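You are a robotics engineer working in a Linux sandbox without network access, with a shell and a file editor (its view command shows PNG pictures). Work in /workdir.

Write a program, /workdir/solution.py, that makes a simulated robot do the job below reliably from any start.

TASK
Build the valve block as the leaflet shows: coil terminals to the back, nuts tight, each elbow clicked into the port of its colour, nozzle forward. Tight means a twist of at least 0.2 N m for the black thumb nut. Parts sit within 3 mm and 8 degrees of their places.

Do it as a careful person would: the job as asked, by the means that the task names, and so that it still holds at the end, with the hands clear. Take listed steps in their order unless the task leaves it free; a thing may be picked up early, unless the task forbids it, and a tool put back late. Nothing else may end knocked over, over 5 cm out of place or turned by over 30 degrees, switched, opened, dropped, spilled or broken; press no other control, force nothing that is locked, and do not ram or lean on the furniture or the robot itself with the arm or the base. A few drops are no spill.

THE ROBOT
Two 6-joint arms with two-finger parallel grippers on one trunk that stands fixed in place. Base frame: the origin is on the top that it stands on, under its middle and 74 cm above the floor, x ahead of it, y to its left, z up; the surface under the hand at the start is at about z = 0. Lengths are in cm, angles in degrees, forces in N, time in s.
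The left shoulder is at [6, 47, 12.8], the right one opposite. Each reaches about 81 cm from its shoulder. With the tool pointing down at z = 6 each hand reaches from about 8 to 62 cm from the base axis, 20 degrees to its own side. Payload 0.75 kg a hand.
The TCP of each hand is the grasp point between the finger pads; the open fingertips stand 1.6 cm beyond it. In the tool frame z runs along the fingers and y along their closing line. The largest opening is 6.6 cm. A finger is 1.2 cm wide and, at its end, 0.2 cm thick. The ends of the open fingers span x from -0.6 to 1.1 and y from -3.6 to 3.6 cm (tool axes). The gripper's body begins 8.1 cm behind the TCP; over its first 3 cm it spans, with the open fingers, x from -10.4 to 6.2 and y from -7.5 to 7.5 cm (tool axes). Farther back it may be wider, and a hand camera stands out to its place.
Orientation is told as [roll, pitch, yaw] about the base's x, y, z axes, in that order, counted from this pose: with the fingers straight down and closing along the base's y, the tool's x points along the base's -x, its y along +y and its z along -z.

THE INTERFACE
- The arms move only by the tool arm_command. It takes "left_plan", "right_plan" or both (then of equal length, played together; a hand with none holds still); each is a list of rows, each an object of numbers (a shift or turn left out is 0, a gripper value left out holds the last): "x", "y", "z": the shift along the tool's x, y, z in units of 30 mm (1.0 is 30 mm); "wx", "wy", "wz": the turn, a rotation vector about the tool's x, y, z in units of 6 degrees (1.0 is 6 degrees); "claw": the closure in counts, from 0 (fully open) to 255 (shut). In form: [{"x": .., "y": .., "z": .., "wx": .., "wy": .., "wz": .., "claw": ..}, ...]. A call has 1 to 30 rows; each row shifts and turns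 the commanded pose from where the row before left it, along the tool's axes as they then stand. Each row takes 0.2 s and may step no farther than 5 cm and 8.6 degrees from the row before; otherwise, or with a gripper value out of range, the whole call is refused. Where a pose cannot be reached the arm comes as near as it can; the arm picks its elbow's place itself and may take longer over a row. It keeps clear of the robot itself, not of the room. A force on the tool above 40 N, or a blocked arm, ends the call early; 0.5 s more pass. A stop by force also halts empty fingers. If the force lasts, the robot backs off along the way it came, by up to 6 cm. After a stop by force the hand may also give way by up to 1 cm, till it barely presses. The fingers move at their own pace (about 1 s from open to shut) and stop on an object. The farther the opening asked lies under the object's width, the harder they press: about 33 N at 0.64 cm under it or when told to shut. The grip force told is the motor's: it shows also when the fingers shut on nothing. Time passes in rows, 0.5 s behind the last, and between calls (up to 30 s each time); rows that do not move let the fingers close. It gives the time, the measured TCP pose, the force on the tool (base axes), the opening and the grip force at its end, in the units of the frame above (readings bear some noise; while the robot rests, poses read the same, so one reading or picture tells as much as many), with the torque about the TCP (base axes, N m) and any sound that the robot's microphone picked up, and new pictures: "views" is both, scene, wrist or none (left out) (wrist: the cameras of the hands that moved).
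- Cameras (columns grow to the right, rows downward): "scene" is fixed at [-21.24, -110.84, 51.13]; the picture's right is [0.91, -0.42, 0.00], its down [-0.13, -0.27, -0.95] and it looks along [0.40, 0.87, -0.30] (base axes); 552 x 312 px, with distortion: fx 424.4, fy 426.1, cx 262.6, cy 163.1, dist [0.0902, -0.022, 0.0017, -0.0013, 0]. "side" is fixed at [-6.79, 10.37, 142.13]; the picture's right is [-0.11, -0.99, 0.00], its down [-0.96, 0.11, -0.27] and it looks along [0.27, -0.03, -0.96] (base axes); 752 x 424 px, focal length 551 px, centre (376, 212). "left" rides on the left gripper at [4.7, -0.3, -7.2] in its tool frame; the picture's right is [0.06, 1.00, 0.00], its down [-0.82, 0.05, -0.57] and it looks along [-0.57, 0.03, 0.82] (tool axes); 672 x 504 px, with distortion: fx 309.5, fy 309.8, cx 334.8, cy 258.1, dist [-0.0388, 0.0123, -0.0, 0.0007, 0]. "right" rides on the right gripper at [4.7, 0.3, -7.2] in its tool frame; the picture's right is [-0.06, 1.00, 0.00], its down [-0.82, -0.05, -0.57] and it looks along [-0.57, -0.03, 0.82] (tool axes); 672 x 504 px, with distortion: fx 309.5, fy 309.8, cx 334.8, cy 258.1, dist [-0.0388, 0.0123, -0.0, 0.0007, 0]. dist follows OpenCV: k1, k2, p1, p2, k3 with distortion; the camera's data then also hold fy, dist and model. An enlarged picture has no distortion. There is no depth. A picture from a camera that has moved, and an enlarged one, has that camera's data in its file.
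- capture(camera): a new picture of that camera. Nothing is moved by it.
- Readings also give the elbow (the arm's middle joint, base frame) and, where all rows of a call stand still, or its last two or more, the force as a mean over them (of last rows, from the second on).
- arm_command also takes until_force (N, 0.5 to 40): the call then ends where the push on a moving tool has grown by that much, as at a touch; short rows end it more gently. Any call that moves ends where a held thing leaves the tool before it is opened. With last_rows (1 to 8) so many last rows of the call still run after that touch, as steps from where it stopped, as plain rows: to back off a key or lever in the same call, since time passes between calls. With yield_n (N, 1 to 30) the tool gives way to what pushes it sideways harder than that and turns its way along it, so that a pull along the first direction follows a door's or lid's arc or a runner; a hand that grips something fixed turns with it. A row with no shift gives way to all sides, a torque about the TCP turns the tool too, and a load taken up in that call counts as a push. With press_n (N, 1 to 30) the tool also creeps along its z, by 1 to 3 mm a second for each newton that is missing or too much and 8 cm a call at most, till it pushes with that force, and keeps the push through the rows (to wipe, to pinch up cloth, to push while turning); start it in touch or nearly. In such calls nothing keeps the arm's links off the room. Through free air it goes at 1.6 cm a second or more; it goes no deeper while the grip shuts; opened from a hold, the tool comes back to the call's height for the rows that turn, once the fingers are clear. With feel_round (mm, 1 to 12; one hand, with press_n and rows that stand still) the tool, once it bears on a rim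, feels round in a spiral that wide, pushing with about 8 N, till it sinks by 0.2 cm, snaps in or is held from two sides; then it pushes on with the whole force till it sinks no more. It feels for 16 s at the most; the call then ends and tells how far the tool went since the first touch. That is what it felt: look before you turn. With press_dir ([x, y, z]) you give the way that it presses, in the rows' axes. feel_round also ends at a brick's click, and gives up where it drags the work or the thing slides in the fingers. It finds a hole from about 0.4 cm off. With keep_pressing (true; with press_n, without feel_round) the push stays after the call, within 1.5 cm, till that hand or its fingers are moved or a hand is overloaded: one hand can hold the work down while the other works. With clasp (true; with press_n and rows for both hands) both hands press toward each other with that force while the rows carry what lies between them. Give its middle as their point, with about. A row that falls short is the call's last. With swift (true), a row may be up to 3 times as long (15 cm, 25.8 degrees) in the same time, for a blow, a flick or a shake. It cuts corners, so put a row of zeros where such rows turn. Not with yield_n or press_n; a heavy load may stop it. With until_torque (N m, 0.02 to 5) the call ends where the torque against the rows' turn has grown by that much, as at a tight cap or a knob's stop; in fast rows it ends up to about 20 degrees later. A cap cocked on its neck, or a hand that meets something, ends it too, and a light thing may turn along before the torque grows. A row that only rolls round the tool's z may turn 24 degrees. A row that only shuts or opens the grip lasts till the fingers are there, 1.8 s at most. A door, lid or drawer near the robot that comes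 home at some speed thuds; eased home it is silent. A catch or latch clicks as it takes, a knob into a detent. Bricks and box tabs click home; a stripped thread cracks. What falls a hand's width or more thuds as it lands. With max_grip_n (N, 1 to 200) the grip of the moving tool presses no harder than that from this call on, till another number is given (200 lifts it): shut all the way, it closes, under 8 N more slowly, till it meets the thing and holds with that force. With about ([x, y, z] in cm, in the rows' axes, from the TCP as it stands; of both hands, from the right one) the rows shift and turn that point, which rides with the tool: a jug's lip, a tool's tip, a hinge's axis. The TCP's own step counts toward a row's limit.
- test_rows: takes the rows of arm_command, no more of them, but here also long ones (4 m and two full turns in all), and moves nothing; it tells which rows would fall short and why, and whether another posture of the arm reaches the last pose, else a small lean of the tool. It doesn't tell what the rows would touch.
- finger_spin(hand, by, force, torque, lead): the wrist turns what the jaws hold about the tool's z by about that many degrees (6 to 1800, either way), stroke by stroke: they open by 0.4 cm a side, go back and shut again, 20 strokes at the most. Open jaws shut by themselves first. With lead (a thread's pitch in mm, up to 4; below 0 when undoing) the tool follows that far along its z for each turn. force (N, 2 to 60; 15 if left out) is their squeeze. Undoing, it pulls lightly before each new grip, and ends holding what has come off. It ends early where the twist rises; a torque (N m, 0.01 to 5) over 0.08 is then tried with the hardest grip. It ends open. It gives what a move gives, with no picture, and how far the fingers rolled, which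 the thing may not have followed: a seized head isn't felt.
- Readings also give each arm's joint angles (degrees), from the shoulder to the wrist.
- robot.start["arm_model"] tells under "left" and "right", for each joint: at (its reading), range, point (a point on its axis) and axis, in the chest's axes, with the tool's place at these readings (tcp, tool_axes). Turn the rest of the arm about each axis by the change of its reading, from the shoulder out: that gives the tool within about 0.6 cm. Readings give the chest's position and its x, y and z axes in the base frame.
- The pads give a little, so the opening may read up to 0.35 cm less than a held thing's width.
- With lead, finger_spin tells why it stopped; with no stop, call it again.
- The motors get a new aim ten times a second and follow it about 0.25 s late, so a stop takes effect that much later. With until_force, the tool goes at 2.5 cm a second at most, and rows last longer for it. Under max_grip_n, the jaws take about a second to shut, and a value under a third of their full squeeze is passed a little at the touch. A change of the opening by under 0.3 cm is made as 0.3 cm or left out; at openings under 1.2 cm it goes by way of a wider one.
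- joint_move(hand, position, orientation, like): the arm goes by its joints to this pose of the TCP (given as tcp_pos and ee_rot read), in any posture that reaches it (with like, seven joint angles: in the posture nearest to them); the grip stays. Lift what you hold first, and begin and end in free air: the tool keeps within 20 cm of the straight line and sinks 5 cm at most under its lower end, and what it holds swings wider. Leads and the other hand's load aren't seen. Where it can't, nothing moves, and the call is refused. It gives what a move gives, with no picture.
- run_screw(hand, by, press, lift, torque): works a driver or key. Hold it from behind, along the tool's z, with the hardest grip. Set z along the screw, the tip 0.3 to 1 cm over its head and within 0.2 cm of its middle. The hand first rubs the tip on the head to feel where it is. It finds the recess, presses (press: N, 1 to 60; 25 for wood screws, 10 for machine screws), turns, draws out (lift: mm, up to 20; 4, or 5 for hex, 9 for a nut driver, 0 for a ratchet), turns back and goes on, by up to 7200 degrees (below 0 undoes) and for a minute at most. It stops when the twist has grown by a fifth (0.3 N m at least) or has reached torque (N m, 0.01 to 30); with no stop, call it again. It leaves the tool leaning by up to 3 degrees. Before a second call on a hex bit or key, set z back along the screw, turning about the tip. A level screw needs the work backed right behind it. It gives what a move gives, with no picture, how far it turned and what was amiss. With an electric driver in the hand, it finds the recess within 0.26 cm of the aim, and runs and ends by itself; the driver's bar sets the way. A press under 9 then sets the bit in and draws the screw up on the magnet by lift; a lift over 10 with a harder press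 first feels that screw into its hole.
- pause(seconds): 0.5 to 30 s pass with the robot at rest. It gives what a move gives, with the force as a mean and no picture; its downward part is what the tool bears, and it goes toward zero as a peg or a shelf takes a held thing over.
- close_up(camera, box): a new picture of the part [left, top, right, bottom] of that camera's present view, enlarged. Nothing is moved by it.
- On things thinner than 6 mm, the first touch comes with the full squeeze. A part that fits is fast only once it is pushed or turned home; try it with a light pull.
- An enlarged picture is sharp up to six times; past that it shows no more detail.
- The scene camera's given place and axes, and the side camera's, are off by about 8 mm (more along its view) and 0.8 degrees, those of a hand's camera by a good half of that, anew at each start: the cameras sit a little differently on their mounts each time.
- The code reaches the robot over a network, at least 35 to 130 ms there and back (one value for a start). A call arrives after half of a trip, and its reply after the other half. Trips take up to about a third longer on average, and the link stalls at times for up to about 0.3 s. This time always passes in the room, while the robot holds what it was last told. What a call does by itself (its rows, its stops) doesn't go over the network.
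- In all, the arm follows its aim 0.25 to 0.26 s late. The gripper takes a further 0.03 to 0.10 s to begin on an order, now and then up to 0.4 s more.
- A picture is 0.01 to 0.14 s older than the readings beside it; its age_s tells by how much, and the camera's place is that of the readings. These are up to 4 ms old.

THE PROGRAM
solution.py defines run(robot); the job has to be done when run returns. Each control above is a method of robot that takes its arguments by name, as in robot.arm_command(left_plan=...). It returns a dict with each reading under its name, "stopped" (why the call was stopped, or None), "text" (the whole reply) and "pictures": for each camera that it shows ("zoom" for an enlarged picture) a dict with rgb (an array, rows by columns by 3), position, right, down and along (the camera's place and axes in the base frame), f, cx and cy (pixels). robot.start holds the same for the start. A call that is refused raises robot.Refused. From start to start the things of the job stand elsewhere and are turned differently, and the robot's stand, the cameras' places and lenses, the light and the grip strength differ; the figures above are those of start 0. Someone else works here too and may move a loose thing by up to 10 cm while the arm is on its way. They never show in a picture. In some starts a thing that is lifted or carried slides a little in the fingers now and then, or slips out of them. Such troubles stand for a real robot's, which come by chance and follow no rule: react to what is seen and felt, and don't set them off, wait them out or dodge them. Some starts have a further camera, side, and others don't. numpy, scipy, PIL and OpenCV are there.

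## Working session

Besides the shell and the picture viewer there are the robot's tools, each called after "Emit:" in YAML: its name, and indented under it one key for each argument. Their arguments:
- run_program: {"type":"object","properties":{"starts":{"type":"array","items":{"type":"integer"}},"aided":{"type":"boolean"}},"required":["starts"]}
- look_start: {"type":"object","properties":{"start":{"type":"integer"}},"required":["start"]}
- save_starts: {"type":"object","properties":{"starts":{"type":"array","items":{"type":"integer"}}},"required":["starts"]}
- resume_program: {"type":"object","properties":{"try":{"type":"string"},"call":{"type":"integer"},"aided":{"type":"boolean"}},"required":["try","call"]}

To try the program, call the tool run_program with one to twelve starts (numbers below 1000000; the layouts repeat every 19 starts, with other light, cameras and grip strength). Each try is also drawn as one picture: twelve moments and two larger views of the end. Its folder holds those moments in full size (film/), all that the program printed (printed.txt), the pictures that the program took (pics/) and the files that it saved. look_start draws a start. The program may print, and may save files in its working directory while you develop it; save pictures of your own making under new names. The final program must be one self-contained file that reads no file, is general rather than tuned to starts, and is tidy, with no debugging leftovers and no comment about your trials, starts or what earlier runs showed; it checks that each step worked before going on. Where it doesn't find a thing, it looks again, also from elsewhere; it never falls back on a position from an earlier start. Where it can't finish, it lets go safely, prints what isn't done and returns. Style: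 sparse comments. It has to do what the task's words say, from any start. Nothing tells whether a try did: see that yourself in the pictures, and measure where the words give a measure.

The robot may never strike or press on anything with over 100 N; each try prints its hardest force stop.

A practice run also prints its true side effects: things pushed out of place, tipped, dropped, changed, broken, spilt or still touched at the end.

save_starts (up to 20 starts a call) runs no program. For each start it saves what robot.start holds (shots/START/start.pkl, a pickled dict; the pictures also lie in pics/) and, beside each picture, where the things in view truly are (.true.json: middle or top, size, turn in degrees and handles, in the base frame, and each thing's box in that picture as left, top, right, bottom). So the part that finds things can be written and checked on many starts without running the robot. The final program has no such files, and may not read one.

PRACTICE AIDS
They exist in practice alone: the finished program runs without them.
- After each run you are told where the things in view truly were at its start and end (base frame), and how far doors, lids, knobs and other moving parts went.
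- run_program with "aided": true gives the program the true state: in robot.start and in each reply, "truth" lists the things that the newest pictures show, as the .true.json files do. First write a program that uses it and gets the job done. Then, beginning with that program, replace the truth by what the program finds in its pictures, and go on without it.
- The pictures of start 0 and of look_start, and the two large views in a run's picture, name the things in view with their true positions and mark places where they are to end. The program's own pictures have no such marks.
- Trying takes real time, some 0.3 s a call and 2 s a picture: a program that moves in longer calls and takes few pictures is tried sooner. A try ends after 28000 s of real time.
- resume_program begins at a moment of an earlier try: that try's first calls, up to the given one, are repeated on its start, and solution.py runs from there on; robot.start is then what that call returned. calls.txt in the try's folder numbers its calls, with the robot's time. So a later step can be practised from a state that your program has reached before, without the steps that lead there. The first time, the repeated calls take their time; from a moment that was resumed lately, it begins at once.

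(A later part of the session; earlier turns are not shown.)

View /workdir/runs/063_start208/film.png

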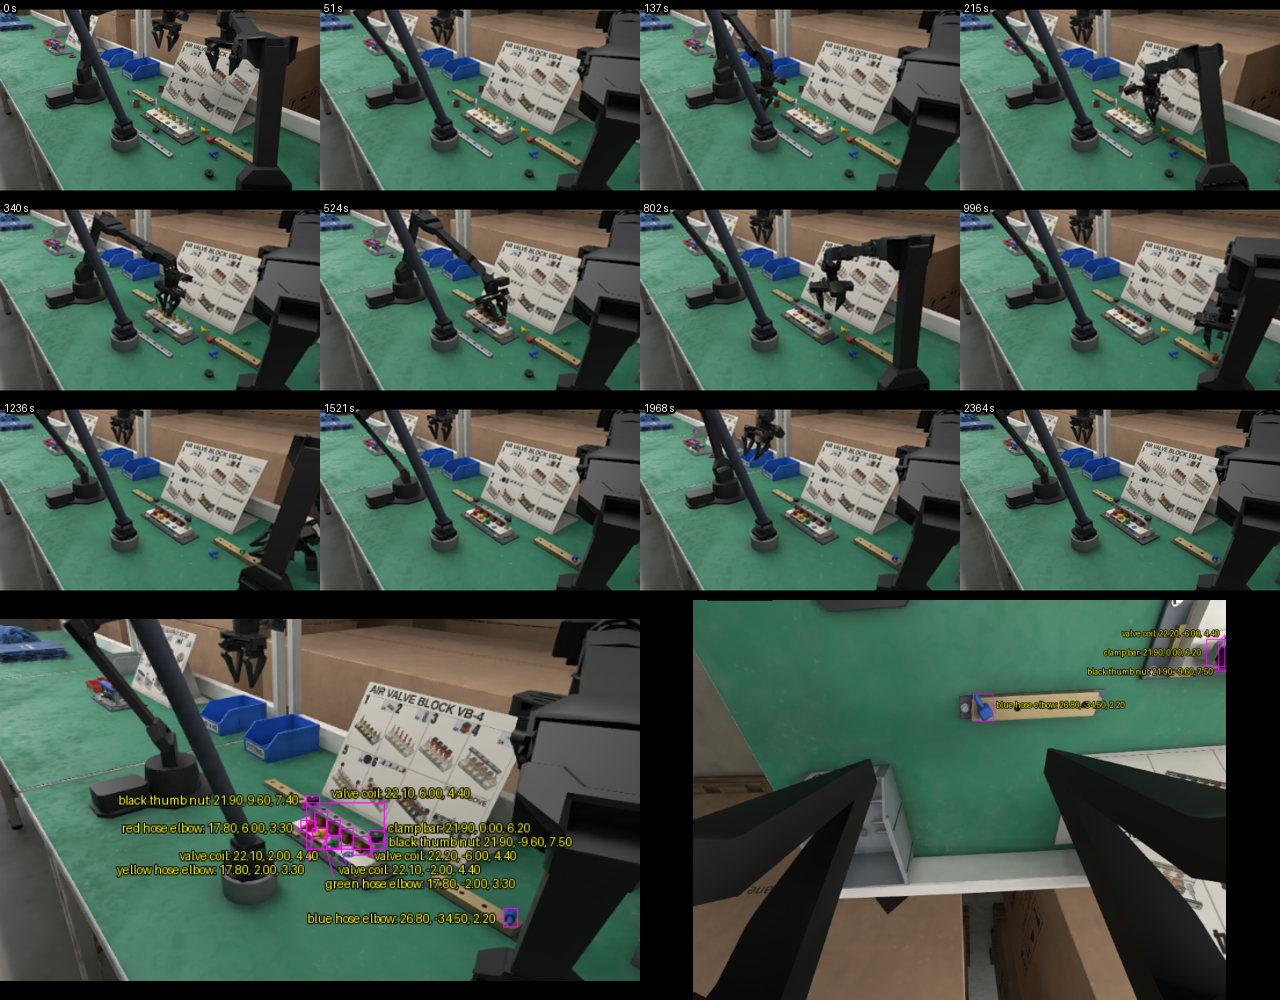

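```bash
cd /workdir; cat runs/063_start208/printed.txt; ls runs/063_start208 | head; ls runs/063_start208/pics | wc -l; tail -n 5 runs/063_start208/calls.txt | cut -c1-300; sed -n 520,1150p solution.py
```

```text
Not done: fitting the blue elbow (0 of 1 done). Reason: gave up on the blue elbow: the blue elbow is out of sight or out of reach.
calls.txt
film
film.png
pics
printed.txt
solution.py
706
1517 2351.8 s test_rows
1518 2354.2 s arm_command
1519 2354.2 s capture
1520 2360.5 s test_rows
1521 2364.1 s arm_command
            return
        self.ray = points.mean(0) - views[0].eye
        spread = np.r_[spread, 0.025 / norm(np.cross(points - points.mean(0), self.ray / norm(self.ray))).mean()]
        local, prior, d = inv(pivot) @ pose, np.diag(1 / np.square(spread)), np.zeros(7)
        for share in (1, 1, 0.7, 0.5, 0.3, 0.2, 0.1, 0):
            matches = []
            for view in views:
                T = frame(d[6] * self.ray) @ self.pose
                P, D, ink = shape.edges(at(inv(T), view.eye))
                seen = view.shows(at(T, P))
                if seen.sum() > 5:
                    P, D = P[seen], D[seen] @ T[:3, :3].T
                    scale = view.f / norm(at(T, P.mean(0)) - view.eye)
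                    span = max(2.0, 0.04 * scale, share * reach * scale)
                    blur = max(0.8, 0.022 * scale)
                    matches.append((view, P, span, *view.find_edges(at(T, P), D, ink[seen], span)))
            if not matches:
                return
            for _ in range(3):
                J, error, weight, span = np.hsplit(np.vstack([self.rows(pivot, d, *m) for m in matches]), (7, 8, 9))
                trust = weight / (1 + (error / (0.25 * span)) ** 2) * (2 / span) ** 0.5
                self.info = J.T @ (J * trust)
                A = np.linalg.cholesky(self.info + prior)
                b = np.linalg.solve(A, self.info @ d - (J.T @ (trust * error))[:, 0])
                d = lsq_linear(A.T, b, np.outer((-2.5, 2.5), spread), 'bvls').x
                self.pose = pivot @ twist(d) @ local
        self.count, self.score, self.moved = len(error), np.mean(weight / (1 + (error / blur) ** 4)), d

    def rows(self, pivot, d, view, P, span, found, normal, weight):
        X = at(self.pose, P)
        uv = view.pixels(X + d[6] * self.ray)
        slope = np.c_[normal * view.f, -((uv - view.centre) * normal).sum(1)] / at(inv(view.pose), X)[:, 2:]
        slope = slope @ view.pose[:3, :3].T
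        shift = slope @ pivot[:3, :3]
        spin = np.radians(np.cross(at(inv(pivot), X) - d[:3], shift))
        return np.c_[shift, spin, slope @ self.ray, ((uv - found) * normal).sum(1), weight, np.full(len(P), span)]


def weighting(info, floor):
    """The matrix that scales a pose's misfit by how sure the fit was; it is never surer than `floor`."""
    return np.linalg.cholesky(np.linalg.inv(np.linalg.inv(info + 1e-3 * np.eye(6)) + np.diag(np.square(floor)))).T


def plugged(view, mouth):
    """Whether a plunger's even grey top fills the mouth of a brass tube."""
    disc = loop(mouth, np.linspace(0.05, 0.3, 4).repeat(8))
    green, chroma = view.read(view.rgb, disc)[:, 1], view.read(view.chroma, disc)
    return view.shows(disc).mean() > 0.9 and norm(chroma).mean() < 0.4 and green.std() < 0.25 * green.mean()


def find_rings(view):
    """The colours and centres of what looks like the ring round a port."""
    vivid = (norm(view.chroma) > 0.3) & (view.rgb.max(2) > 50)
    _, _, stats, centres = cv2.connectedComponentsWithStats(vivid.astype(np.uint8))
    rings = []
    for p in view.on_plane(centres[stats[:, 4] > 40], TOP):
        band, rim = loop(p, 0.8), loop(p, 1.35)
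        if view.shows(band).all() and view.read(vivid, band).mean() > 0.8 and view.read(vivid, rim).mean() < 0.2:
            hue = heading(np.median(view.read(view.chroma, band), 0))
            rings.append((COLOURS[np.argmin(np.abs(wrap(hue - np.array([-5, -80, -155, 125]))))], p))
    return rings


# ---------------------------------------------------------------- finding things

CORNER, CELL, SIZE = np.array([-15.0, -65.0]), 0.2, (475, 650)
GRID = CORNER + CELL * np.moveaxis(np.indices(SIZE), 0, -1)


def share(views, names, z):
    """For each cell of the bench: which share of the pictures shows these colours at this height."""
    flats = np.array([view.flat((*CORNER, z), CELL, SIZE) for view in views])
    return (among(flats, names).sum(0) / ((flats > 0).sum(0) + 0.2)).astype(np.float32)


def peaks(image, least, apart):
    n = 2 * int(apart / CELL) + 1
    cells = np.argwhere((image >= cv2.dilate(image, np.ones((n, n)))) & (image > least))
    kept = []
    for cell in sorted(cells, key=lambda cell: -image[tuple(cell)]):
        if all(norm(cell - other) * CELL > apart for other in kept):
            kept.append(cell)
    return [CORNER + CELL * cell for cell in kept]


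def find_tent(bare, block):
    """The middle of the leaflet's front edge: where the bare mat ends behind the block."""
    stencil = np.pad(np.full((40, 210), -1, np.float32), ((8, 0), (8, 8)), constant_values=2)
    options = []
    for yaw in np.arange(-21, 21.1, 1.5):
        T = block @ frame(R=rz(yaw)) @ frame((5, -50, 0))
        warp = np.c_[T[1::-1, 1::-1], (T[1::-1, 3] - CORNER[::-1]) / CELL]
        turned = cv2.warpAffine(bare.astype(np.float32), warp, (500, 130), flags=cv2.WARP_INVERSE_MAP, borderValue=0.5)
        _, score, _, (j, i) = cv2.minMaxLoc(cv2.matchTemplate(turned, stencil, cv2.TM_CCORR))
        options.append((score, T @ frame(((i + 8) * CELL, (j + 113) * CELL, 0))))
    return max(options, key=lambda option: option[0])[1]


def nearest(views, point, count=3):
    seeing = [view for view in views if view.shows(point[None])[0]]
    return sorted(seeing, key=lambda view: norm(view.eye - point) ** 2 / view.eye[2])[:count]


def match(look, spot, views, rests, roam):
    """The poses near a spot, best first, in which the part's colours fit the pictures."""
    centre, cell = np.r_[spot, at(rests[0][0], look.points)[:, 2].max() - 0.4], np.clip(look.radius / 18, 0.08, 0.22)
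    half, slide = int((look.radius + 0.7) / cell), int(roam / cell)
    paints = sorted({names for _, names in look.patches})
    sheets = []
    for view in nearest(views, centre, None):
        labels = view.flat(centre - np.array([1, 1, 0]) * (half + slide) * cell, cell, (2 * (half + slide) + 1,) * 2)
        if labels[half + slide, half + slide] and len(sheets) < 3:
            layers = [among(labels, names) for names in paints + [look.patches[-1][1]]]
            sheets.append((view.eye, np.float32(layers + [labels > 0])))
    found = []
    for (rest, odd), yaw in itertools.product(rests, look.turns) if sheets else ():
        T = frame((*spot, 0), rz(yaw)) @ rest
        patches = [at(T, P) for P, _ in look.patches]
        total = weight = 0
        for eye, layers in sheets:
            canvas = np.zeros((2 * half + 1,) * 2, np.uint8)
            for i in np.argsort([-norm(P.mean(0) - eye) for P in patches]):
                P = eye + (patches[i] - eye) * (centre[2] - eye[2]) / (patches[i][:, 2:] - eye[2])
                rim = cv2.convexHull(np.int32(((P - centre)[:, 1::-1] / cell + half) * 16))
                cv2.fillConvexPoly(canvas, rim, paints.index(look.patches[i][1]) + 1, shift=4)
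            outside = cv2.distanceTransform(np.uint8(canvas == 0), cv2.DIST_L2, 3) * cell
            masks = [(canvas == i + 1) * bool(names) for i, names in enumerate(paints)]
            masks += [(outside > 0.15) & (outside < 0.8), np.any(masks, 0)]
            *hits, stray, seen = (cv2.matchTemplate(layer, np.float32(mask), cv2.TM_CCORR)
                                  for layer, mask in zip(layers, masks))
            part = seen / (masks[-1].sum() + 1)
            overlap = part * sum(hits) / (0.6 * seen + 0.4 * masks[-1].sum() + 2 * stray + 1)
            total += overlap + 2 * cv2.dilate(overlap, np.ones((5, 5)))
            weight += part + 2 * cv2.dilate(part, np.ones((5, 5)))
        _, score, _, (j, i) = cv2.minMaxLoc(total / (weight + 0.03))
        found.append((score - odd, frame(((i - slide) * cell, (j - slide) * cell, 0)) @ T))
    return sorted(found, key=lambda pair: -pair[0])


def edge_maps(view):
    """For eight directions: how clearly an edge runs that way near each pixel."""
    logs = np.log(view.rgb + 15)
    slopes = np.stack([cv2.Sobel(logs, -1, *order, scale=1 / 8) for order in ((1, 0), (0, 1))], -1)
    slope = np.take_along_axis(slopes, norm(slopes).argmax(2)[..., None, None], 2)[:, :, 0]
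    strength, angle = np.clip(norm(slope) / 0.04 - 0.2, 0, 1), np.radians(heading(slope))
    maps = [cv2.dilate(np.float32(strength * np.sin(angle - k * np.pi / 8) ** 8), np.ones((3, 3))) for k in range(8)]
    return cv2.GaussianBlur(np.dstack(maps), (0, 0), 1)


def match_edges(kind, spots, views):
    """The poses on these spots, best first, in which the part's outline fits the pictures."""
    maps, centre, found = [edge_maps(view) for view in views], spots.mean(0), []
    poses = [frame(R=rz(yaw)) @ rest for look in kind.looks for rest, _ in look.rests for yaw in look.turns]
    if kind in ELBOWS.values():
        poses += list(frame((0, 0, -kind.points[:, 2].min()), rz(np.arange(0, 360, 15))))
    for T in poses:
        total = count = 0
        for view, image in zip(views, maps):
            P, D, _ = kind.shape.edges(at(inv(T), view.eye - centre))
            P, ahead = (at(T, X[::len(P) // 60 + 1]) for X in (P, P + 0.01 * D))
            way = np.int32(np.round(heading(view.pixels(centre + ahead) - view.pixels(centre + P)) / 22.5)) % 8
            seen = view.read(view.labels, spots[:, None] + P) > 0
            total += (view.read(image, spots[:, None] + P, way) * seen).mean(1)
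            count += seen.mean(1)
        score = total / (count + 0.5)
        found.append((score.max(), frame(spots[score.argmax()]) @ T))
    return [pose for _, pose in sorted(found, key=lambda pair: -pair[0])]


# ---------------------------------------------------------------- the arms

class Arm:
    """One arm. Its pose is the true one: the readings corrected by what its camera has seen."""

    WAIST = -75.5, 63  # farther round, the arm would meet its own foot
    SLACK = np.array([0.3, 0.55, 0.4, 0.2, 0.25, 0.35])  # how far friction keeps each joint behind its aim
    STIFFNESS = np.array([5, 5, 3, 1, 1, 1])  # N m a degree
    DOUBT = np.r_[[1, 0.4, 0.4, 2.5, 2.5, 2.5], [0.2, 0.2],  # the joints' offsets and sag
                  [0.35, 0.35, 0.5, 0.5, 0.5, 0.5], [1.5, 0.4, 0.2, 0.1, 0.1, 0.2]]  # the camera's mount, the stand

    def __init__(self, robot, side, clicked):
        self.robot, self.side, self.sign = robot, side, 1 if side == 'left' else -1
        self.chain = Chain(robot.start['arm_model'][side], robot.start['chest position'])
        self.limits = self.chain.limits + (5.0, -5.0)
        self.limits[0] = sorted(np.multiply(self.WAIST, self.sign))
        self.errors, self.lag = np.zeros(20), np.zeros(6)
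        self.sightings, self.tip, self.clicked = [], np.eye(4), clicked
        self.part = self.load = self.last_seen = None
        self.take(robot.start)
        picture = robot.start['pictures'][side]
        self.told_mount = inv(self.chain.fk(self.q)) @ camera_pose(picture)
        self.focal, self.size = picture['f'], np.array(picture['rgb'].shape[1::-1])

    def take(self, reply):
        R = Rotation.from_euler('xyz', reply[self.side + '_ee_rot'], degrees=True).as_matrix() @ DOWN
        self.q = self.chain.ik(frame(reply[self.side + '_tcp_pos'], R))[0]
        self.opening, self.reply = reply[self.side + '_opening'], reply
        self.force, self.torque = np.array(reply[self.side + '_force']), reply[self.side + '_moment'][2]
        for sound in re.findall(r'\b(snap|click|pop)\b', reply['text']) if self.part in ELBOWS.values() else ():
            (self.clicked.discard if sound == 'pop' else self.clicked.add)(self.part)

    def bias(self, q):
        elbow, wrist, _ = self.chain.points(q)
        out = rz(q[..., 0])[..., 0]
        levers = [((wrist - p) * out).sum(-1)[..., None] / 30 for p in (self.chain.shoulder, elbow)]
        return self.errors[:6] + sum(k * lever * u for k, lever, u in zip(self.errors[6:8], levers, np.eye(6)[1:]))

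    @property
    def stand(self):
        return frame(self.chain.shoulder) @ twist(self.errors[14:]) @ frame(-self.chain.shoulder)

    @property
    def mount(self):
        return inv(self.tip) @ self.told_mount @ twist(self.errors[8:14])

    @property
    def pose(self):
        return self.locate(self.q)

    def locate(self, q):
        return self.stand @ self.chain.fk(q + self.bias(q)) @ self.tip

    def joints(self, T):
        q, margin = self.chain.ik(inv(self.stand) @ T @ inv(self.tip))
        return q - self.bias(q), margin

    def strain(self, T):
        """What it costs the arm to take these poses; infinite where it can't."""
        q, margin = self.joints(T)
        room = np.minimum(q - self.limits[:, 0], self.limits[:, 1] - q).min(-1)
        cost = np.maximum(2.5 - margin, 0) + np.maximum(5 - room, 0) / 8 + np.maximum(35 - q[..., 4], 0) / 10
        cost += np.maximum(22 - norm((self.chain.points(q)[1] - self.chain.shoulder)[..., :2]), 0) / 2
        return np.where((margin > 0.5) & (room > 0) & (q[..., 4] > 15), cost + np.abs(q[..., 5]) / 200, np.inf)

    def calibrate(self, block, free):
        """Fits the joints' and the mount's errors, and the block's place if it is free, to the sightings."""
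        home = self.chain.ik(tool(self.chain.shoulder + (35, 0, -5)))[0]  # here the tip is where it is read

        def misfit(x):
            self.errors = x[:20]
            place = block @ twist([x[20], x[21], 0, 0, 0, x[22]])
            cameras = self.locate(np.array([s[0] for s in self.sightings])) @ self.mount
            rows = np.ravel([w @ offset(place, C @ seen) for C, (_, seen, w) in zip(cameras, self.sightings)])
            return np.r_[rows / (1 + (rows / 3) ** 2) ** 0.3, x[:20] / self.DOUBT, x[20:] * (0.2 if free else 1e3),
                         (self.locate(home) - self.chain.fk(home))[:3, 3] / 0.3]

        x = least_squares(misfit, np.r_[self.errors, 0, 0, 0], x_scale='jac', max_nfev=30).x
        misfit(x)
        return block @ twist([x[20], x[21], 0, 0, 0, x[22]])

    def sight_fingers(self, views):
        for view in views:
            view.pose, view.screens = self.mount, []
        fit = Fit(views, Shape(fingers(views[0].opening)), np.eye(4), [0.4] * 6, 0.6)
        if fit.score > 0.5:
            self.tip = self.tip @ frame(fit.pose[:3, 3])
        for view in views:
            self.register(view)

    def look(self, point=None, zoom=1.0):
        """A picture from the hand's camera, enlarged round a point if one is given."""
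        if zoom <= 1:
            picture = self.robot.capture(camera=self.side)['pictures'][self.side]
        else:
            p, half = at(inv(self.pose @ self.mount), point), self.size / 2 / zoom
            middle = np.clip(p[:2] / p[2] * self.focal + self.size / 2, half, self.size - half)
            window = np.r_[middle - half, middle + half].round(1).tolist()
            picture = self.robot.close_up(camera=self.side, box=window)['pictures']['zoom']
< truncated lines 282-379 >
...pace(0, 1, int(1.6 * rows[-1] / speed) + 3)[1:]
        return np.stack([np.interp((3 - 2 * t) * t * t * rows[-1], rows, q) for q in path.T], 1)

    def straight(self, A, B):
        return self.joints(np.array([between(A, B, t) for t in np.linspace(0, 1, 7)]))[0]

    def follow(self, legs, speed=1.0, **options):
        path = np.vstack([self.timed(leg, speed) for leg in legs] + [legs[-1][-1]])
        drive = np.clip(np.diff(np.vstack([self.q, path]), axis=0) * 1e3, -1, 1)
        for i in range(1, len(drive)):
            drive[i] += drive[i - 1] * (1 - np.abs(drive[i]))
        return self.play(path + drive * self.SLACK, **options)

    def move(self, goal, speed=0.6, **options):
        return self.follow([self.straight(self.pose, goal)], speed, **options)

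    def within_reach(self, T):
        inward = np.r_[self.chain.shoulder[:2] - T[:2, 3], 0]
        options = frame(np.arange(30)[:, None] * inward / norm(inward)) @ T
        return options[np.argmax(self.joints(options)[1] > 0.7)] if self.joints(T)[1] < 0.4 else T

    def route(self, goal, ground, opening, then=()):
        """A way up, across and down, as low as the ground allows; None if the robot itself is in the way."""
        wide = max(self.opening, opening or 0)
        for height in np.arange(min(self.pose[2, 3], goal[2, 3]), 36, 1.5):
            up, over = (self.within_reach(raised(T, max(height - T[2, 3], 0))) for T in (self.pose, goal))
            across = np.linspace(self.joints(up)[0], self.joints(over)[0], 50)
            if ground.free(self.locate(across), wide, self.load, 2).all():  # a stretched arm hangs low
                legs = [self.straight(self.pose, up), across, self.straight(over, goal)]
                path = np.vstack([across[::7], legs[2][-1]] + [self.joints(T)[0] for T in then])
                if 'would fall short:' not in self.robot.test_rows(**{self.side + '_plan': self.rows(path)})['text']:
                    return [leg for leg in legs if np.ptp(leg, axis=0).max() > 0.3] or [across]
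                return None

    def travel(self, goal, ground, opening=None, then=()):
        """Goes to a pose, if it can, and if it can go on from there to the poses in `then`."""
        for _ in range(2):
            legs = self.route(goal, ground, opening, then)
            if legs is None:
                return False
            if not self.follow(legs, opening=opening):
                break
            miss = offset(self.pose, goal)
            if norm(miss[:3]) < 1.5 and norm(miss[3:]) < 5:
                return True
        raise Trouble('the %s arm did not get to its pose' % self.side)

    def settle(self, goal, across=0.06, up=0.15, turned=0.7, tries=6, point=(0, 0, 0)):
        """Brings a point of the tool to its place with the fewest joints, each driven past its friction."""
        scale = np.array([across, across, up, turned, turned, turned])
        tip = frame(point)

        def error(T):
            return np.r_[(goal @ tip - T @ tip)[:3, 3], rotvec(goal[:3, :3] @ T[:3, :3].T)] / scale

        for _ in range(tries):
            now = error(self.pose)
            if norm(now[:2]) < 1 and np.abs(now[2:]).max() < 1 or norm(self.force) > 12:
                return
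            J = np.array([now - error(T) for T in self.locate(self.q + 0.01 * np.eye(6))]).T / 0.01
            choices = []
            for used in np.array(list(itertools.product((1, 0), repeat=6))[:-1]):
                d = np.linalg.lstsq(J * used, now, rcond=None)[0] * used
                choices.append((np.sum((J @ d - now) ** 2) + 0.01 * np.sum((J * used) ** 2), d))
            d = min(choices, key=lambda choice: choice[0])[1]
            d /= max(np.abs(d).sum() / 4, 1)
            self.play(np.tile(self.q + np.where(d != 0, d + np.sign(d) * self.SLACK, 0.6 * self.lag), (2, 1)))


class Ground:
    """How high things stand over the bench, on grids that widen them by a tight, a fair and a roomy margin."""

    CELL, CORNER, SIZE, MARGINS = 0.125, np.array([-25, -75]), (880, 1200), (0.05, 0.45, 1.2)

    def __init__(self, obstacles, floor=0.0):
        self.maps = [np.full(self.SIZE, floor, np.float32) for _ in self.MARGINS]
        for outline, top in sorted(obstacles, key=lambda obstacle: obstacle[1]):
            rim = [self.cells(outline)[:, ::-1].astype(np.int32)]
            for heights, margin in zip(self.maps, self.MARGINS):
                cv2.fillPoly(heights, rim, max(float(top), floor))
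                cv2.polylines(heights, rim, True, max(float(top), floor), int(2 * margin / self.CELL) + 1)

    @classmethod
    def cells(cls, P):
        return np.clip((P[..., :2] - cls.CORNER) / cls.CELL + 0.5, 0, np.array(cls.SIZE) - 1).astype(int)

    def height(self, level, P):
        i = self.cells(P)
        return self.maps[level][i[..., 0], i[..., 1]]

    def gap(self, level, poses, P):
        """The least height of the points over the ground, in each of the poses."""
        P = P @ np.swapaxes(poses[:, :3, :3], 1, 2) + poses[:, None, :3, 3]
        return (P[..., 2] - self.height(level, P)).min(1)

    def free(self, poses, opening, load=None, room=0.8):
        """In which poses the hand and its load have so much room below them."""
        points = hand_points(opening) + ((at(load.hold, load.kind.skin),) if load else ())
        return self.gap(2, poses, np.vstack(points)) > room

    def cramp(self, poses, opening):
        """What it costs the hand to work in these poses; infinite where it would touch something."""
        tips, body = hand_points(opening)
        tight, fair, roomy = (self.gap(level, poses, tips) for level in range(3))
        near, far = (self.gap(level, poses, body) for level in (1, 2))
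        cost = np.clip(0.25 - tight, 0, 1) * 4 + 1.5 * (fair < -0.1) + 0.5 * (roomy < -0.1) + np.clip(2 - far, 0, 2)
        return np.where((tight > -0.05) & (near > 0.5), cost, np.inf)


def outlines(T, solids):
    placed = [at(T, solid.points) for solid in solids]
    return [(cv2.convexHull(np.float32(P[:, :2]))[:, 0], P[:, 2].max()) for P in placed]


class Thing:
    """A part on the bench. If a hand put it there, `left` tells the place and the pose that it was let go in."""

    def __init__(self, kind, pose, score=1.0, guesses=(), left=None):
        self.kind, self.pose, self.score, self.guesses = kind, pose, score, list(guesses)
        self.left, self.sure = left, left is not None

    @property
    def middle(self):
        return at(self.pose, self.kind.middle)

    def covers(self, point):
        rim = cv2.convexHull(np.float32(at(self.pose, self.kind.points)[:, :2]))
        return cv2.pointPolygonTest(rim, (float(point[0]), float(point[1])), True) > -0.3


class Bench:
    """What stands where: the fixed things, the loose parts and the parts that are built in."""

    def __init__(self, shoulders):
        self.shoulders, self.loose, self.built, self.tumbled = shoulders, [], [], False
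        self.fixed, self.racks, self.boxes, self.first_views = [], [], [], []
        self.block = self.ports = self.shape = self.mat = self.hidden = None

    def find_block(self, rings):
        for four in itertools.combinations(sorted(rings, key=lambda ring: -ring[1][1]), 4):
            colours, P = zip(*four)
            steps = np.diff(P, axis=0)
            if len(set(colours)) == 4 and np.abs(norm(steps) - 4).max() < 0.6 and np.ptp(steps, axis=0).max() < 0.5:
                R = rz(heading(steps.sum(0)) + 90)
                self.block = frame(np.mean(P, 0) - R @ (PORT_X, 0, TOP), R)
                self.ports, self.shape = colours, block_shape(colours)
        return self.block is not None

    def sight_block(self, view):
        """Notes how the block lies before the camera, for the arm's calibration."""
        ports = {colour: (PORT_X, y, TOP) for colour, y in zip(self.ports, ROW) if colour != 'yellow'}
        rings = [(ports[colour], view.pixels(p)) for colour, p in find_rings(view)
                 if colour in ports and norm(at(self.block, ports[colour]) - p) < 5]
        if len(rings) > 1:
            (P, uv), spread = zip(*rings), np.array([3, 3, 1, 2, 2, 5])
            pose = self.block @ twist(least_squares(
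                lambda d: np.r_[(view.pixels(at(self.block @ twist(d), P)) - uv).ravel(), d / spread], np.zeros(6)).x)
            fit = Fit([view], self.shape, pose, spread, 0.5, pose)
            if fit.score > 0.4:
                sureness = weighting(fit.info[:6, :6] / 4, [0.03] * 3 + [0.1] * 3)
                view.arm.sightings.append((view.q, inv(view.pose) @ fit.pose, sureness))

    def chart(self, views):
        """Finds the leaflet and the racks. Whatever else hides a wide piece of the mat counts as a box."""
        self.fixed = [(self.block, BLOCK_BULK + POSTS + self.shape.solids), (np.eye(4), MAST)]
        self.fixed += [(frame(p * (1, 1, 0)), FEET) for p in self.shoulders]
        for view in views:
            view.label()
        bare = share(views, 'mat', 0) > 0.05
        self.fixed.append((find_tent(bare, self.block), TENT))
        self.boxes, self.racks = [], []
        free = self.ground().height(1, GRID) < 0.5
        small, large = (cv2.getStructuringElement(cv2.MORPH_ELLIPSE, (n, n)) for n in (33, 61))
        hidden = cv2.dilate(cv2.morphologyEx(np.uint8(~bare & free), cv2.MORPH_OPEN, small), np.ones((9, 9)))
        hidden = cv2.morphologyEx(hidden, cv2.MORPH_CLOSE, large)
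        within = (np.abs(GRID - self.block[:2, 3]) < (34, 56)).all(-1) & (GRID[..., 0] > -8)
        self.mat, self.hidden = free & within & (hidden == 0), hidden.copy()
        hidden[:int((12 - CORNER[0]) / CELL)] = 0
        rims = cv2.findContours(hidden, cv2.RETR_EXTERNAL, cv2.CHAIN_APPROX_SIMPLE)[0]
        self.boxes = [(CORNER + CELL * rim[:, 0, ::-1], 10) for rim in rims]
        self.screen(views)
        fits = [[Fit(nearest(views, rack.middle), shape, rack.pose, [0.5, 0.5, 0.1, 0.1, 0.1, 3], 0.6)
                 for shape in (ELBOW_RACK, PLUNGER_RACK)] for rack in self.search(views, [RACK], [])[:2]]
        fits.sort(key=lambda pair: pair[1].score - pair[0].score)
        self.racks = [pair[i].pose for i, pair in enumerate(fits)]
        for T, end in itertools.product(self.racks, (-9, 9)):  # a rack's bolts look like plungers
            self.mat &= norm(GRID - at(T, (0, end, 0))[:2]) > 1.3

    def ground(self, without=None, floor=0.0):
        groups = self.fixed + [(T, RACK_BULK) for T in self.racks]
        groups += [(thing.pose, thing.kind.shape.solids) for thing in self.loose + self.built if thing is not without]
        return Ground(self.boxes + [outline for group in groups for outline in outlines(*group)], floor)

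    def screen(self, views):
        groups = self.fixed + [(thing.pose, thing.kind.shape.solids) for thing in self.built]
        for view in views:
            view.label([(T, solid) for T, solids in groups for solid in solids])
            for z in np.arange(0, 10, 1.5):
                back = np.linalg.inv(view.homography((*CORNER, z), CELL))
                hidden = cv2.warpPerspective(self.hidden, back, view.size, flags=EXACT, borderValue=int(z == 0))
                view.labels[hidden > 0] = 0

    def bare(self, ground, spot, radius):
        disc = loop((*spot, 0), np.linspace(0, radius, 5).repeat(16), 80)
        cells = np.int32((disc[:, :2] - CORNER) / CELL)
        return ground.height(0, disc).max() == 0 and self.mat[tuple(cells.T)].all()

    def place(self, x, y, z, depth, yaw=0, final=True, **options):
        return Place(self.block @ frame((x, y, z), rz(yaw)), (self.shape, self.block), depth, final=final, **options)

    def seats(self, kind):
        if kind is PLUNGER:
            return [self.place(TUBE_X, y, TOP + 1.4, 1.3, drop=1.3) for y in ROW]
        if kind is COIL:
            return [self.place(TUBE_X, y, TOP + 0.4, 2.3, drop=0.4) for y in ROW]
        if kind is BAR:
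            return [self.place(TUBE_X, 0, 5.9, 2.5, drop=0.1, lean=25)]
        if kind is NUT:
            return [self.place(TUBE_X, y, NUT_START, 1, drop=0.7, lean=35) for y in STUDS]
        return [self.place(*self.port(kind), 1.4)]

    def vacancies(self, kind):
        taken = [thing.pose[:2, 3] for thing in self.built if thing.kind is kind]
        return [seat for seat in self.seats(kind) if all(norm(seat.pose[:2, 3] - p) > 1 for p in taken)]

    def port(self, kind):
        return PORT_X, ROW[self.ports.index(kind.name.split()[0])], TOP

    def holes(self, kind):
        """Where an elbow can stand: in its rack or, if the arms share no other place, loosely in another port."""
        holes = [Place(frame(hole, rz(yaw)), (ELBOW_RACK, rack), 1.3, cost=2)
                 for rack in self.racks[:1] for hole in at(rack, HOLES) for yaw in range(0, 360, 30)]
        return holes + [self.place(PORT_X, y, TOP + 0.4, 1, yaw, False, cost=12) for y, colour in zip(ROW, self.ports)
                        if kind is not ELBOWS[colour] for yaw in (-60, -30, 0, 30, 60)]

    def search(self, views, kinds, known, region=True):
        """The things of these kinds that the pictures show, the surest first."""
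        found = []
        for kind, look in [(kind, look) for kind in kinds for look in kind.looks[:1 + self.tumbled]]:
            evidence = share(views, look.patches[-1][1], look.height) * (self.mat & region)
            sharp, blunt = (cv2.GaussianBlur(evidence, (0, 0), k * look.spread / CELL) for k in (1, 3))
            spots = [spot for spot in peaks(sharp - blunt, 0.05, look.radius)
                     if not any(thing.covers(spot) for thing in known)]
            for spot in spots[:2 * kind.count + 4]:
                options = match(look, spot, views, look.rests, 0.6 + look.spread * 0.6)
                for hole in at(self.racks[0], HOLES) if kind in ELBOWS.values() and self.racks else ():
                    if norm(hole[:2] - spot) < 2.5:
                        options += match(look, hole[:2], views, [(frame((0, 0, hole[2])), 0)], 0.4)
                if options:
                    options.sort(key=lambda option: -option[0])
                    found.append(Thing(kind, options[0][1], options[0][0], options))
        kept = []
        for thing in sorted(found, key=lambda thing: -thing.score):
            rivals = [other for other in known + kept if other.covers(thing.middle)]
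            if not rivals and thing.score > 0.45:
                kept.append(thing)
            elif rivals and rivals[0].kind is thing.kind:
                rivals[0].guesses = sorted(rivals[0].guesses + thing.guesses, key=lambda guess: -guess[0])
        return kept

    def update(self, views, centre=(0, 0), radius=200):
        """Brings the loose parts round a point up to date with the pictures."""
        self.screen(views)
        for view in views:
            racks = view.silhouette([(T, solid) for T in self.racks for solid in RACK_BULK])
            view.labels[racks & among(view.labels, 'dark wood')] = LABELS.index('mat')
```

```bash
cd /workdir; cp solution.py dev/bak/solution_063.py; sed -n 800,900p solution.py
```

```text
        poses = self.chain.fk(np.vstack([self.q + self.lag, path]))
        return [dict(zip(('x', 'y', 'z', 'wx', 'wy', 'wz'), (offset(A, B) / [3, 3, 3, 6, 6, 6]).tolist()))
                for A, B in zip(poses, poses[1:])]

    def play(self, path, opening=None, pressing=False, **options):
        """Runs through joint angles, a row each. The motors' aim stays beyond a touch only while pressing."""
        for i in range(0, len(path), 30):
            part = path[i:i + 30]
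            rows = self.rows(part)
            if opening is not None:
                rows[0]['claw'] = float(np.clip(255 * (1 - opening / WIDE), 0, 255))
            self.take(self.robot.arm_command(**{self.side + '_plan': rows}, **options))
            if self.reply['stopped']:
                self.lag = np.zeros(6)
                return False
            self.lag = part[-1] - self.q if pressing else np.clip(part[-1] - self.q, -self.SLACK, self.SLACK)
        return True

    def grip(self, opening):
        self.take(self.robot.arm_command(**{self.side + '_plan': [{'claw': 255 * max(1 - opening / WIDE, 0.0)}]}))

    @property
    def holding(self):
        squeezing = self.reply[self.side + '_grip_force'] > 5
        return self.load is not None and self.opening > 0.6 * self.load.width and squeezing

    def check_grip(self):
        if not self.holding:
            raise Trouble('the %s slipped out of the fingers' % self.load.kind.name)

    def release(self, ground):
        """Opens as wide as the neighbours allow, and backs off."""
        poses = np.array([self.pose, self.pose @ BACK])
        self.grip(min(self.load.width + np.array([0.4, 0.7, 1, 1.4]), key=lambda w: ground.cramp(poses, w).max() - w))
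        self.load = None
        self.move(self.pose @ BACK)

    def roll(self, angle, step, **options):
        """Turns the hand about its own axis; false if that was stopped."""
        n = int(abs(angle) / step) + 1
        self.take(self.robot.arm_command(**{self.side + '_plan': [{'wz': float(angle / n / 6)}] * n}, **options))
        self.lag[5] = np.sign(angle) * self.SLACK[5]
        if self.reply['stopped']:
            self.lag = np.zeros(6)
        return not self.reply['stopped']

    def wrist_step(self, point, shift):
        """The turns of the wrist joints, which have the least friction, that shift a point in x, y and yaw."""
        J = np.array([drift(self.pose, T, point) for T in self.locate(self.q + 0.01 * np.eye(6)[3:])]) / 0.01
        return np.r_[0, 0, 0, np.linalg.solve(J @ J.T + 0.003 * np.eye(3), J @ shift)]

    @property
    def levers(self):
        """How far the tool shifts for a degree of each joint."""
        return (self.chain.fk(self.q + 0.01 * np.eye(6)) - self.chain.fk(self.q))[:, :3, 3] / 0.01

    @property
    def give(self):
        """How far the aim has to go down for a newton more."""
        return 0.3 * np.sum(self.levers[:, 2] ** 2 / self.STIFFNESS)

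    def push(self, force):
        """Sets the motors' aim so that the tool presses down with this force, and hardly sideways."""
        d = np.degrees(self.levers / 100) @ ((self.force - (0, 0, force)) * (0.5, 0.5, 0.9)) / self.STIFFNESS
        return self.play(self.q + self.lag + np.linspace(0, 1, 4)[1:, None] * d, pressing=True)

    def nudge(self, goal, point, down):
        """Lowers the aim and steers a point of the tool over its place."""
        d = self.joints(raised(self.pose, -down))[0] - self.q
        d += self.wrist_step(point, 0.7 * drift(self.pose, goal, point))
        if abs(d[5]) > 0.05 and np.sign(d[5]) * self.lag[5] < 0.2:
            self.lag[5] += 0.3 * np.sign(d[5])
        return self.play(self.q + self.lag + np.linspace(0, 1, 4)[1:, None] * d, pressing=True)

    def stir(self, point, radius, yaw):
        """Rubs a point of the tool round in a spiral, out and back, and rocks the tool about the upright."""
        t = np.linspace(0, 1, 25)[1:]
        shifts = np.sin(np.pi * t)[:, None] * np.c_[radius * rz(1080 * t)[:, :2, 0], yaw * np.sin(8 * np.pi * t)]
        return self.play(self.q + self.lag + [self.wrist_step(point, shift) for shift in shifts], pressing=True)

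    def timed(self, path, speed=1.0):
        """The joint angles of a path at even times, starting and ending gently."""
        poses = self.chain.fk(path)
        steps = [offset(A, B) for A, B in zip(poses, poses[1:])]
        rows = np.r_[0, np.cumsum([max(norm(d[:3]) / 4, norm(d[3:]) / 7.5, 1e-6) for d in steps])]
        t = np.linspace(0, 1, int(1.6 * rows[-1] / speed) + 3)[1:]
        return np.stack([np.interp((3 - 2 * t) * t * t * rows[-1], rows, q) for q in path.T], 1)

    def straight(self, A, B):
        return self.joints(np.array([between(A, B, t) for t in np.linspace(0, 1, 7)]))[0]

    def follow(self, legs, speed=1.0, **options):
        path = np.vstack([self.timed(leg, speed) for leg in legs] + [legs[-1][-1]])
        drive = np.clip(np.diff(np.vstack([self.q, path]), axis=0) * 1e3, -1, 1)
        for i in range(1, len(drive)):
            drive[i] += drive[i - 1] * (1 - np.abs(drive[i]))
        return self.play(path + drive * self.SLACK, **options)

    def move(self, goal, speed=0.6, **options):
        return self.follow([self.straight(self.pose, goal)], speed, **options)
```

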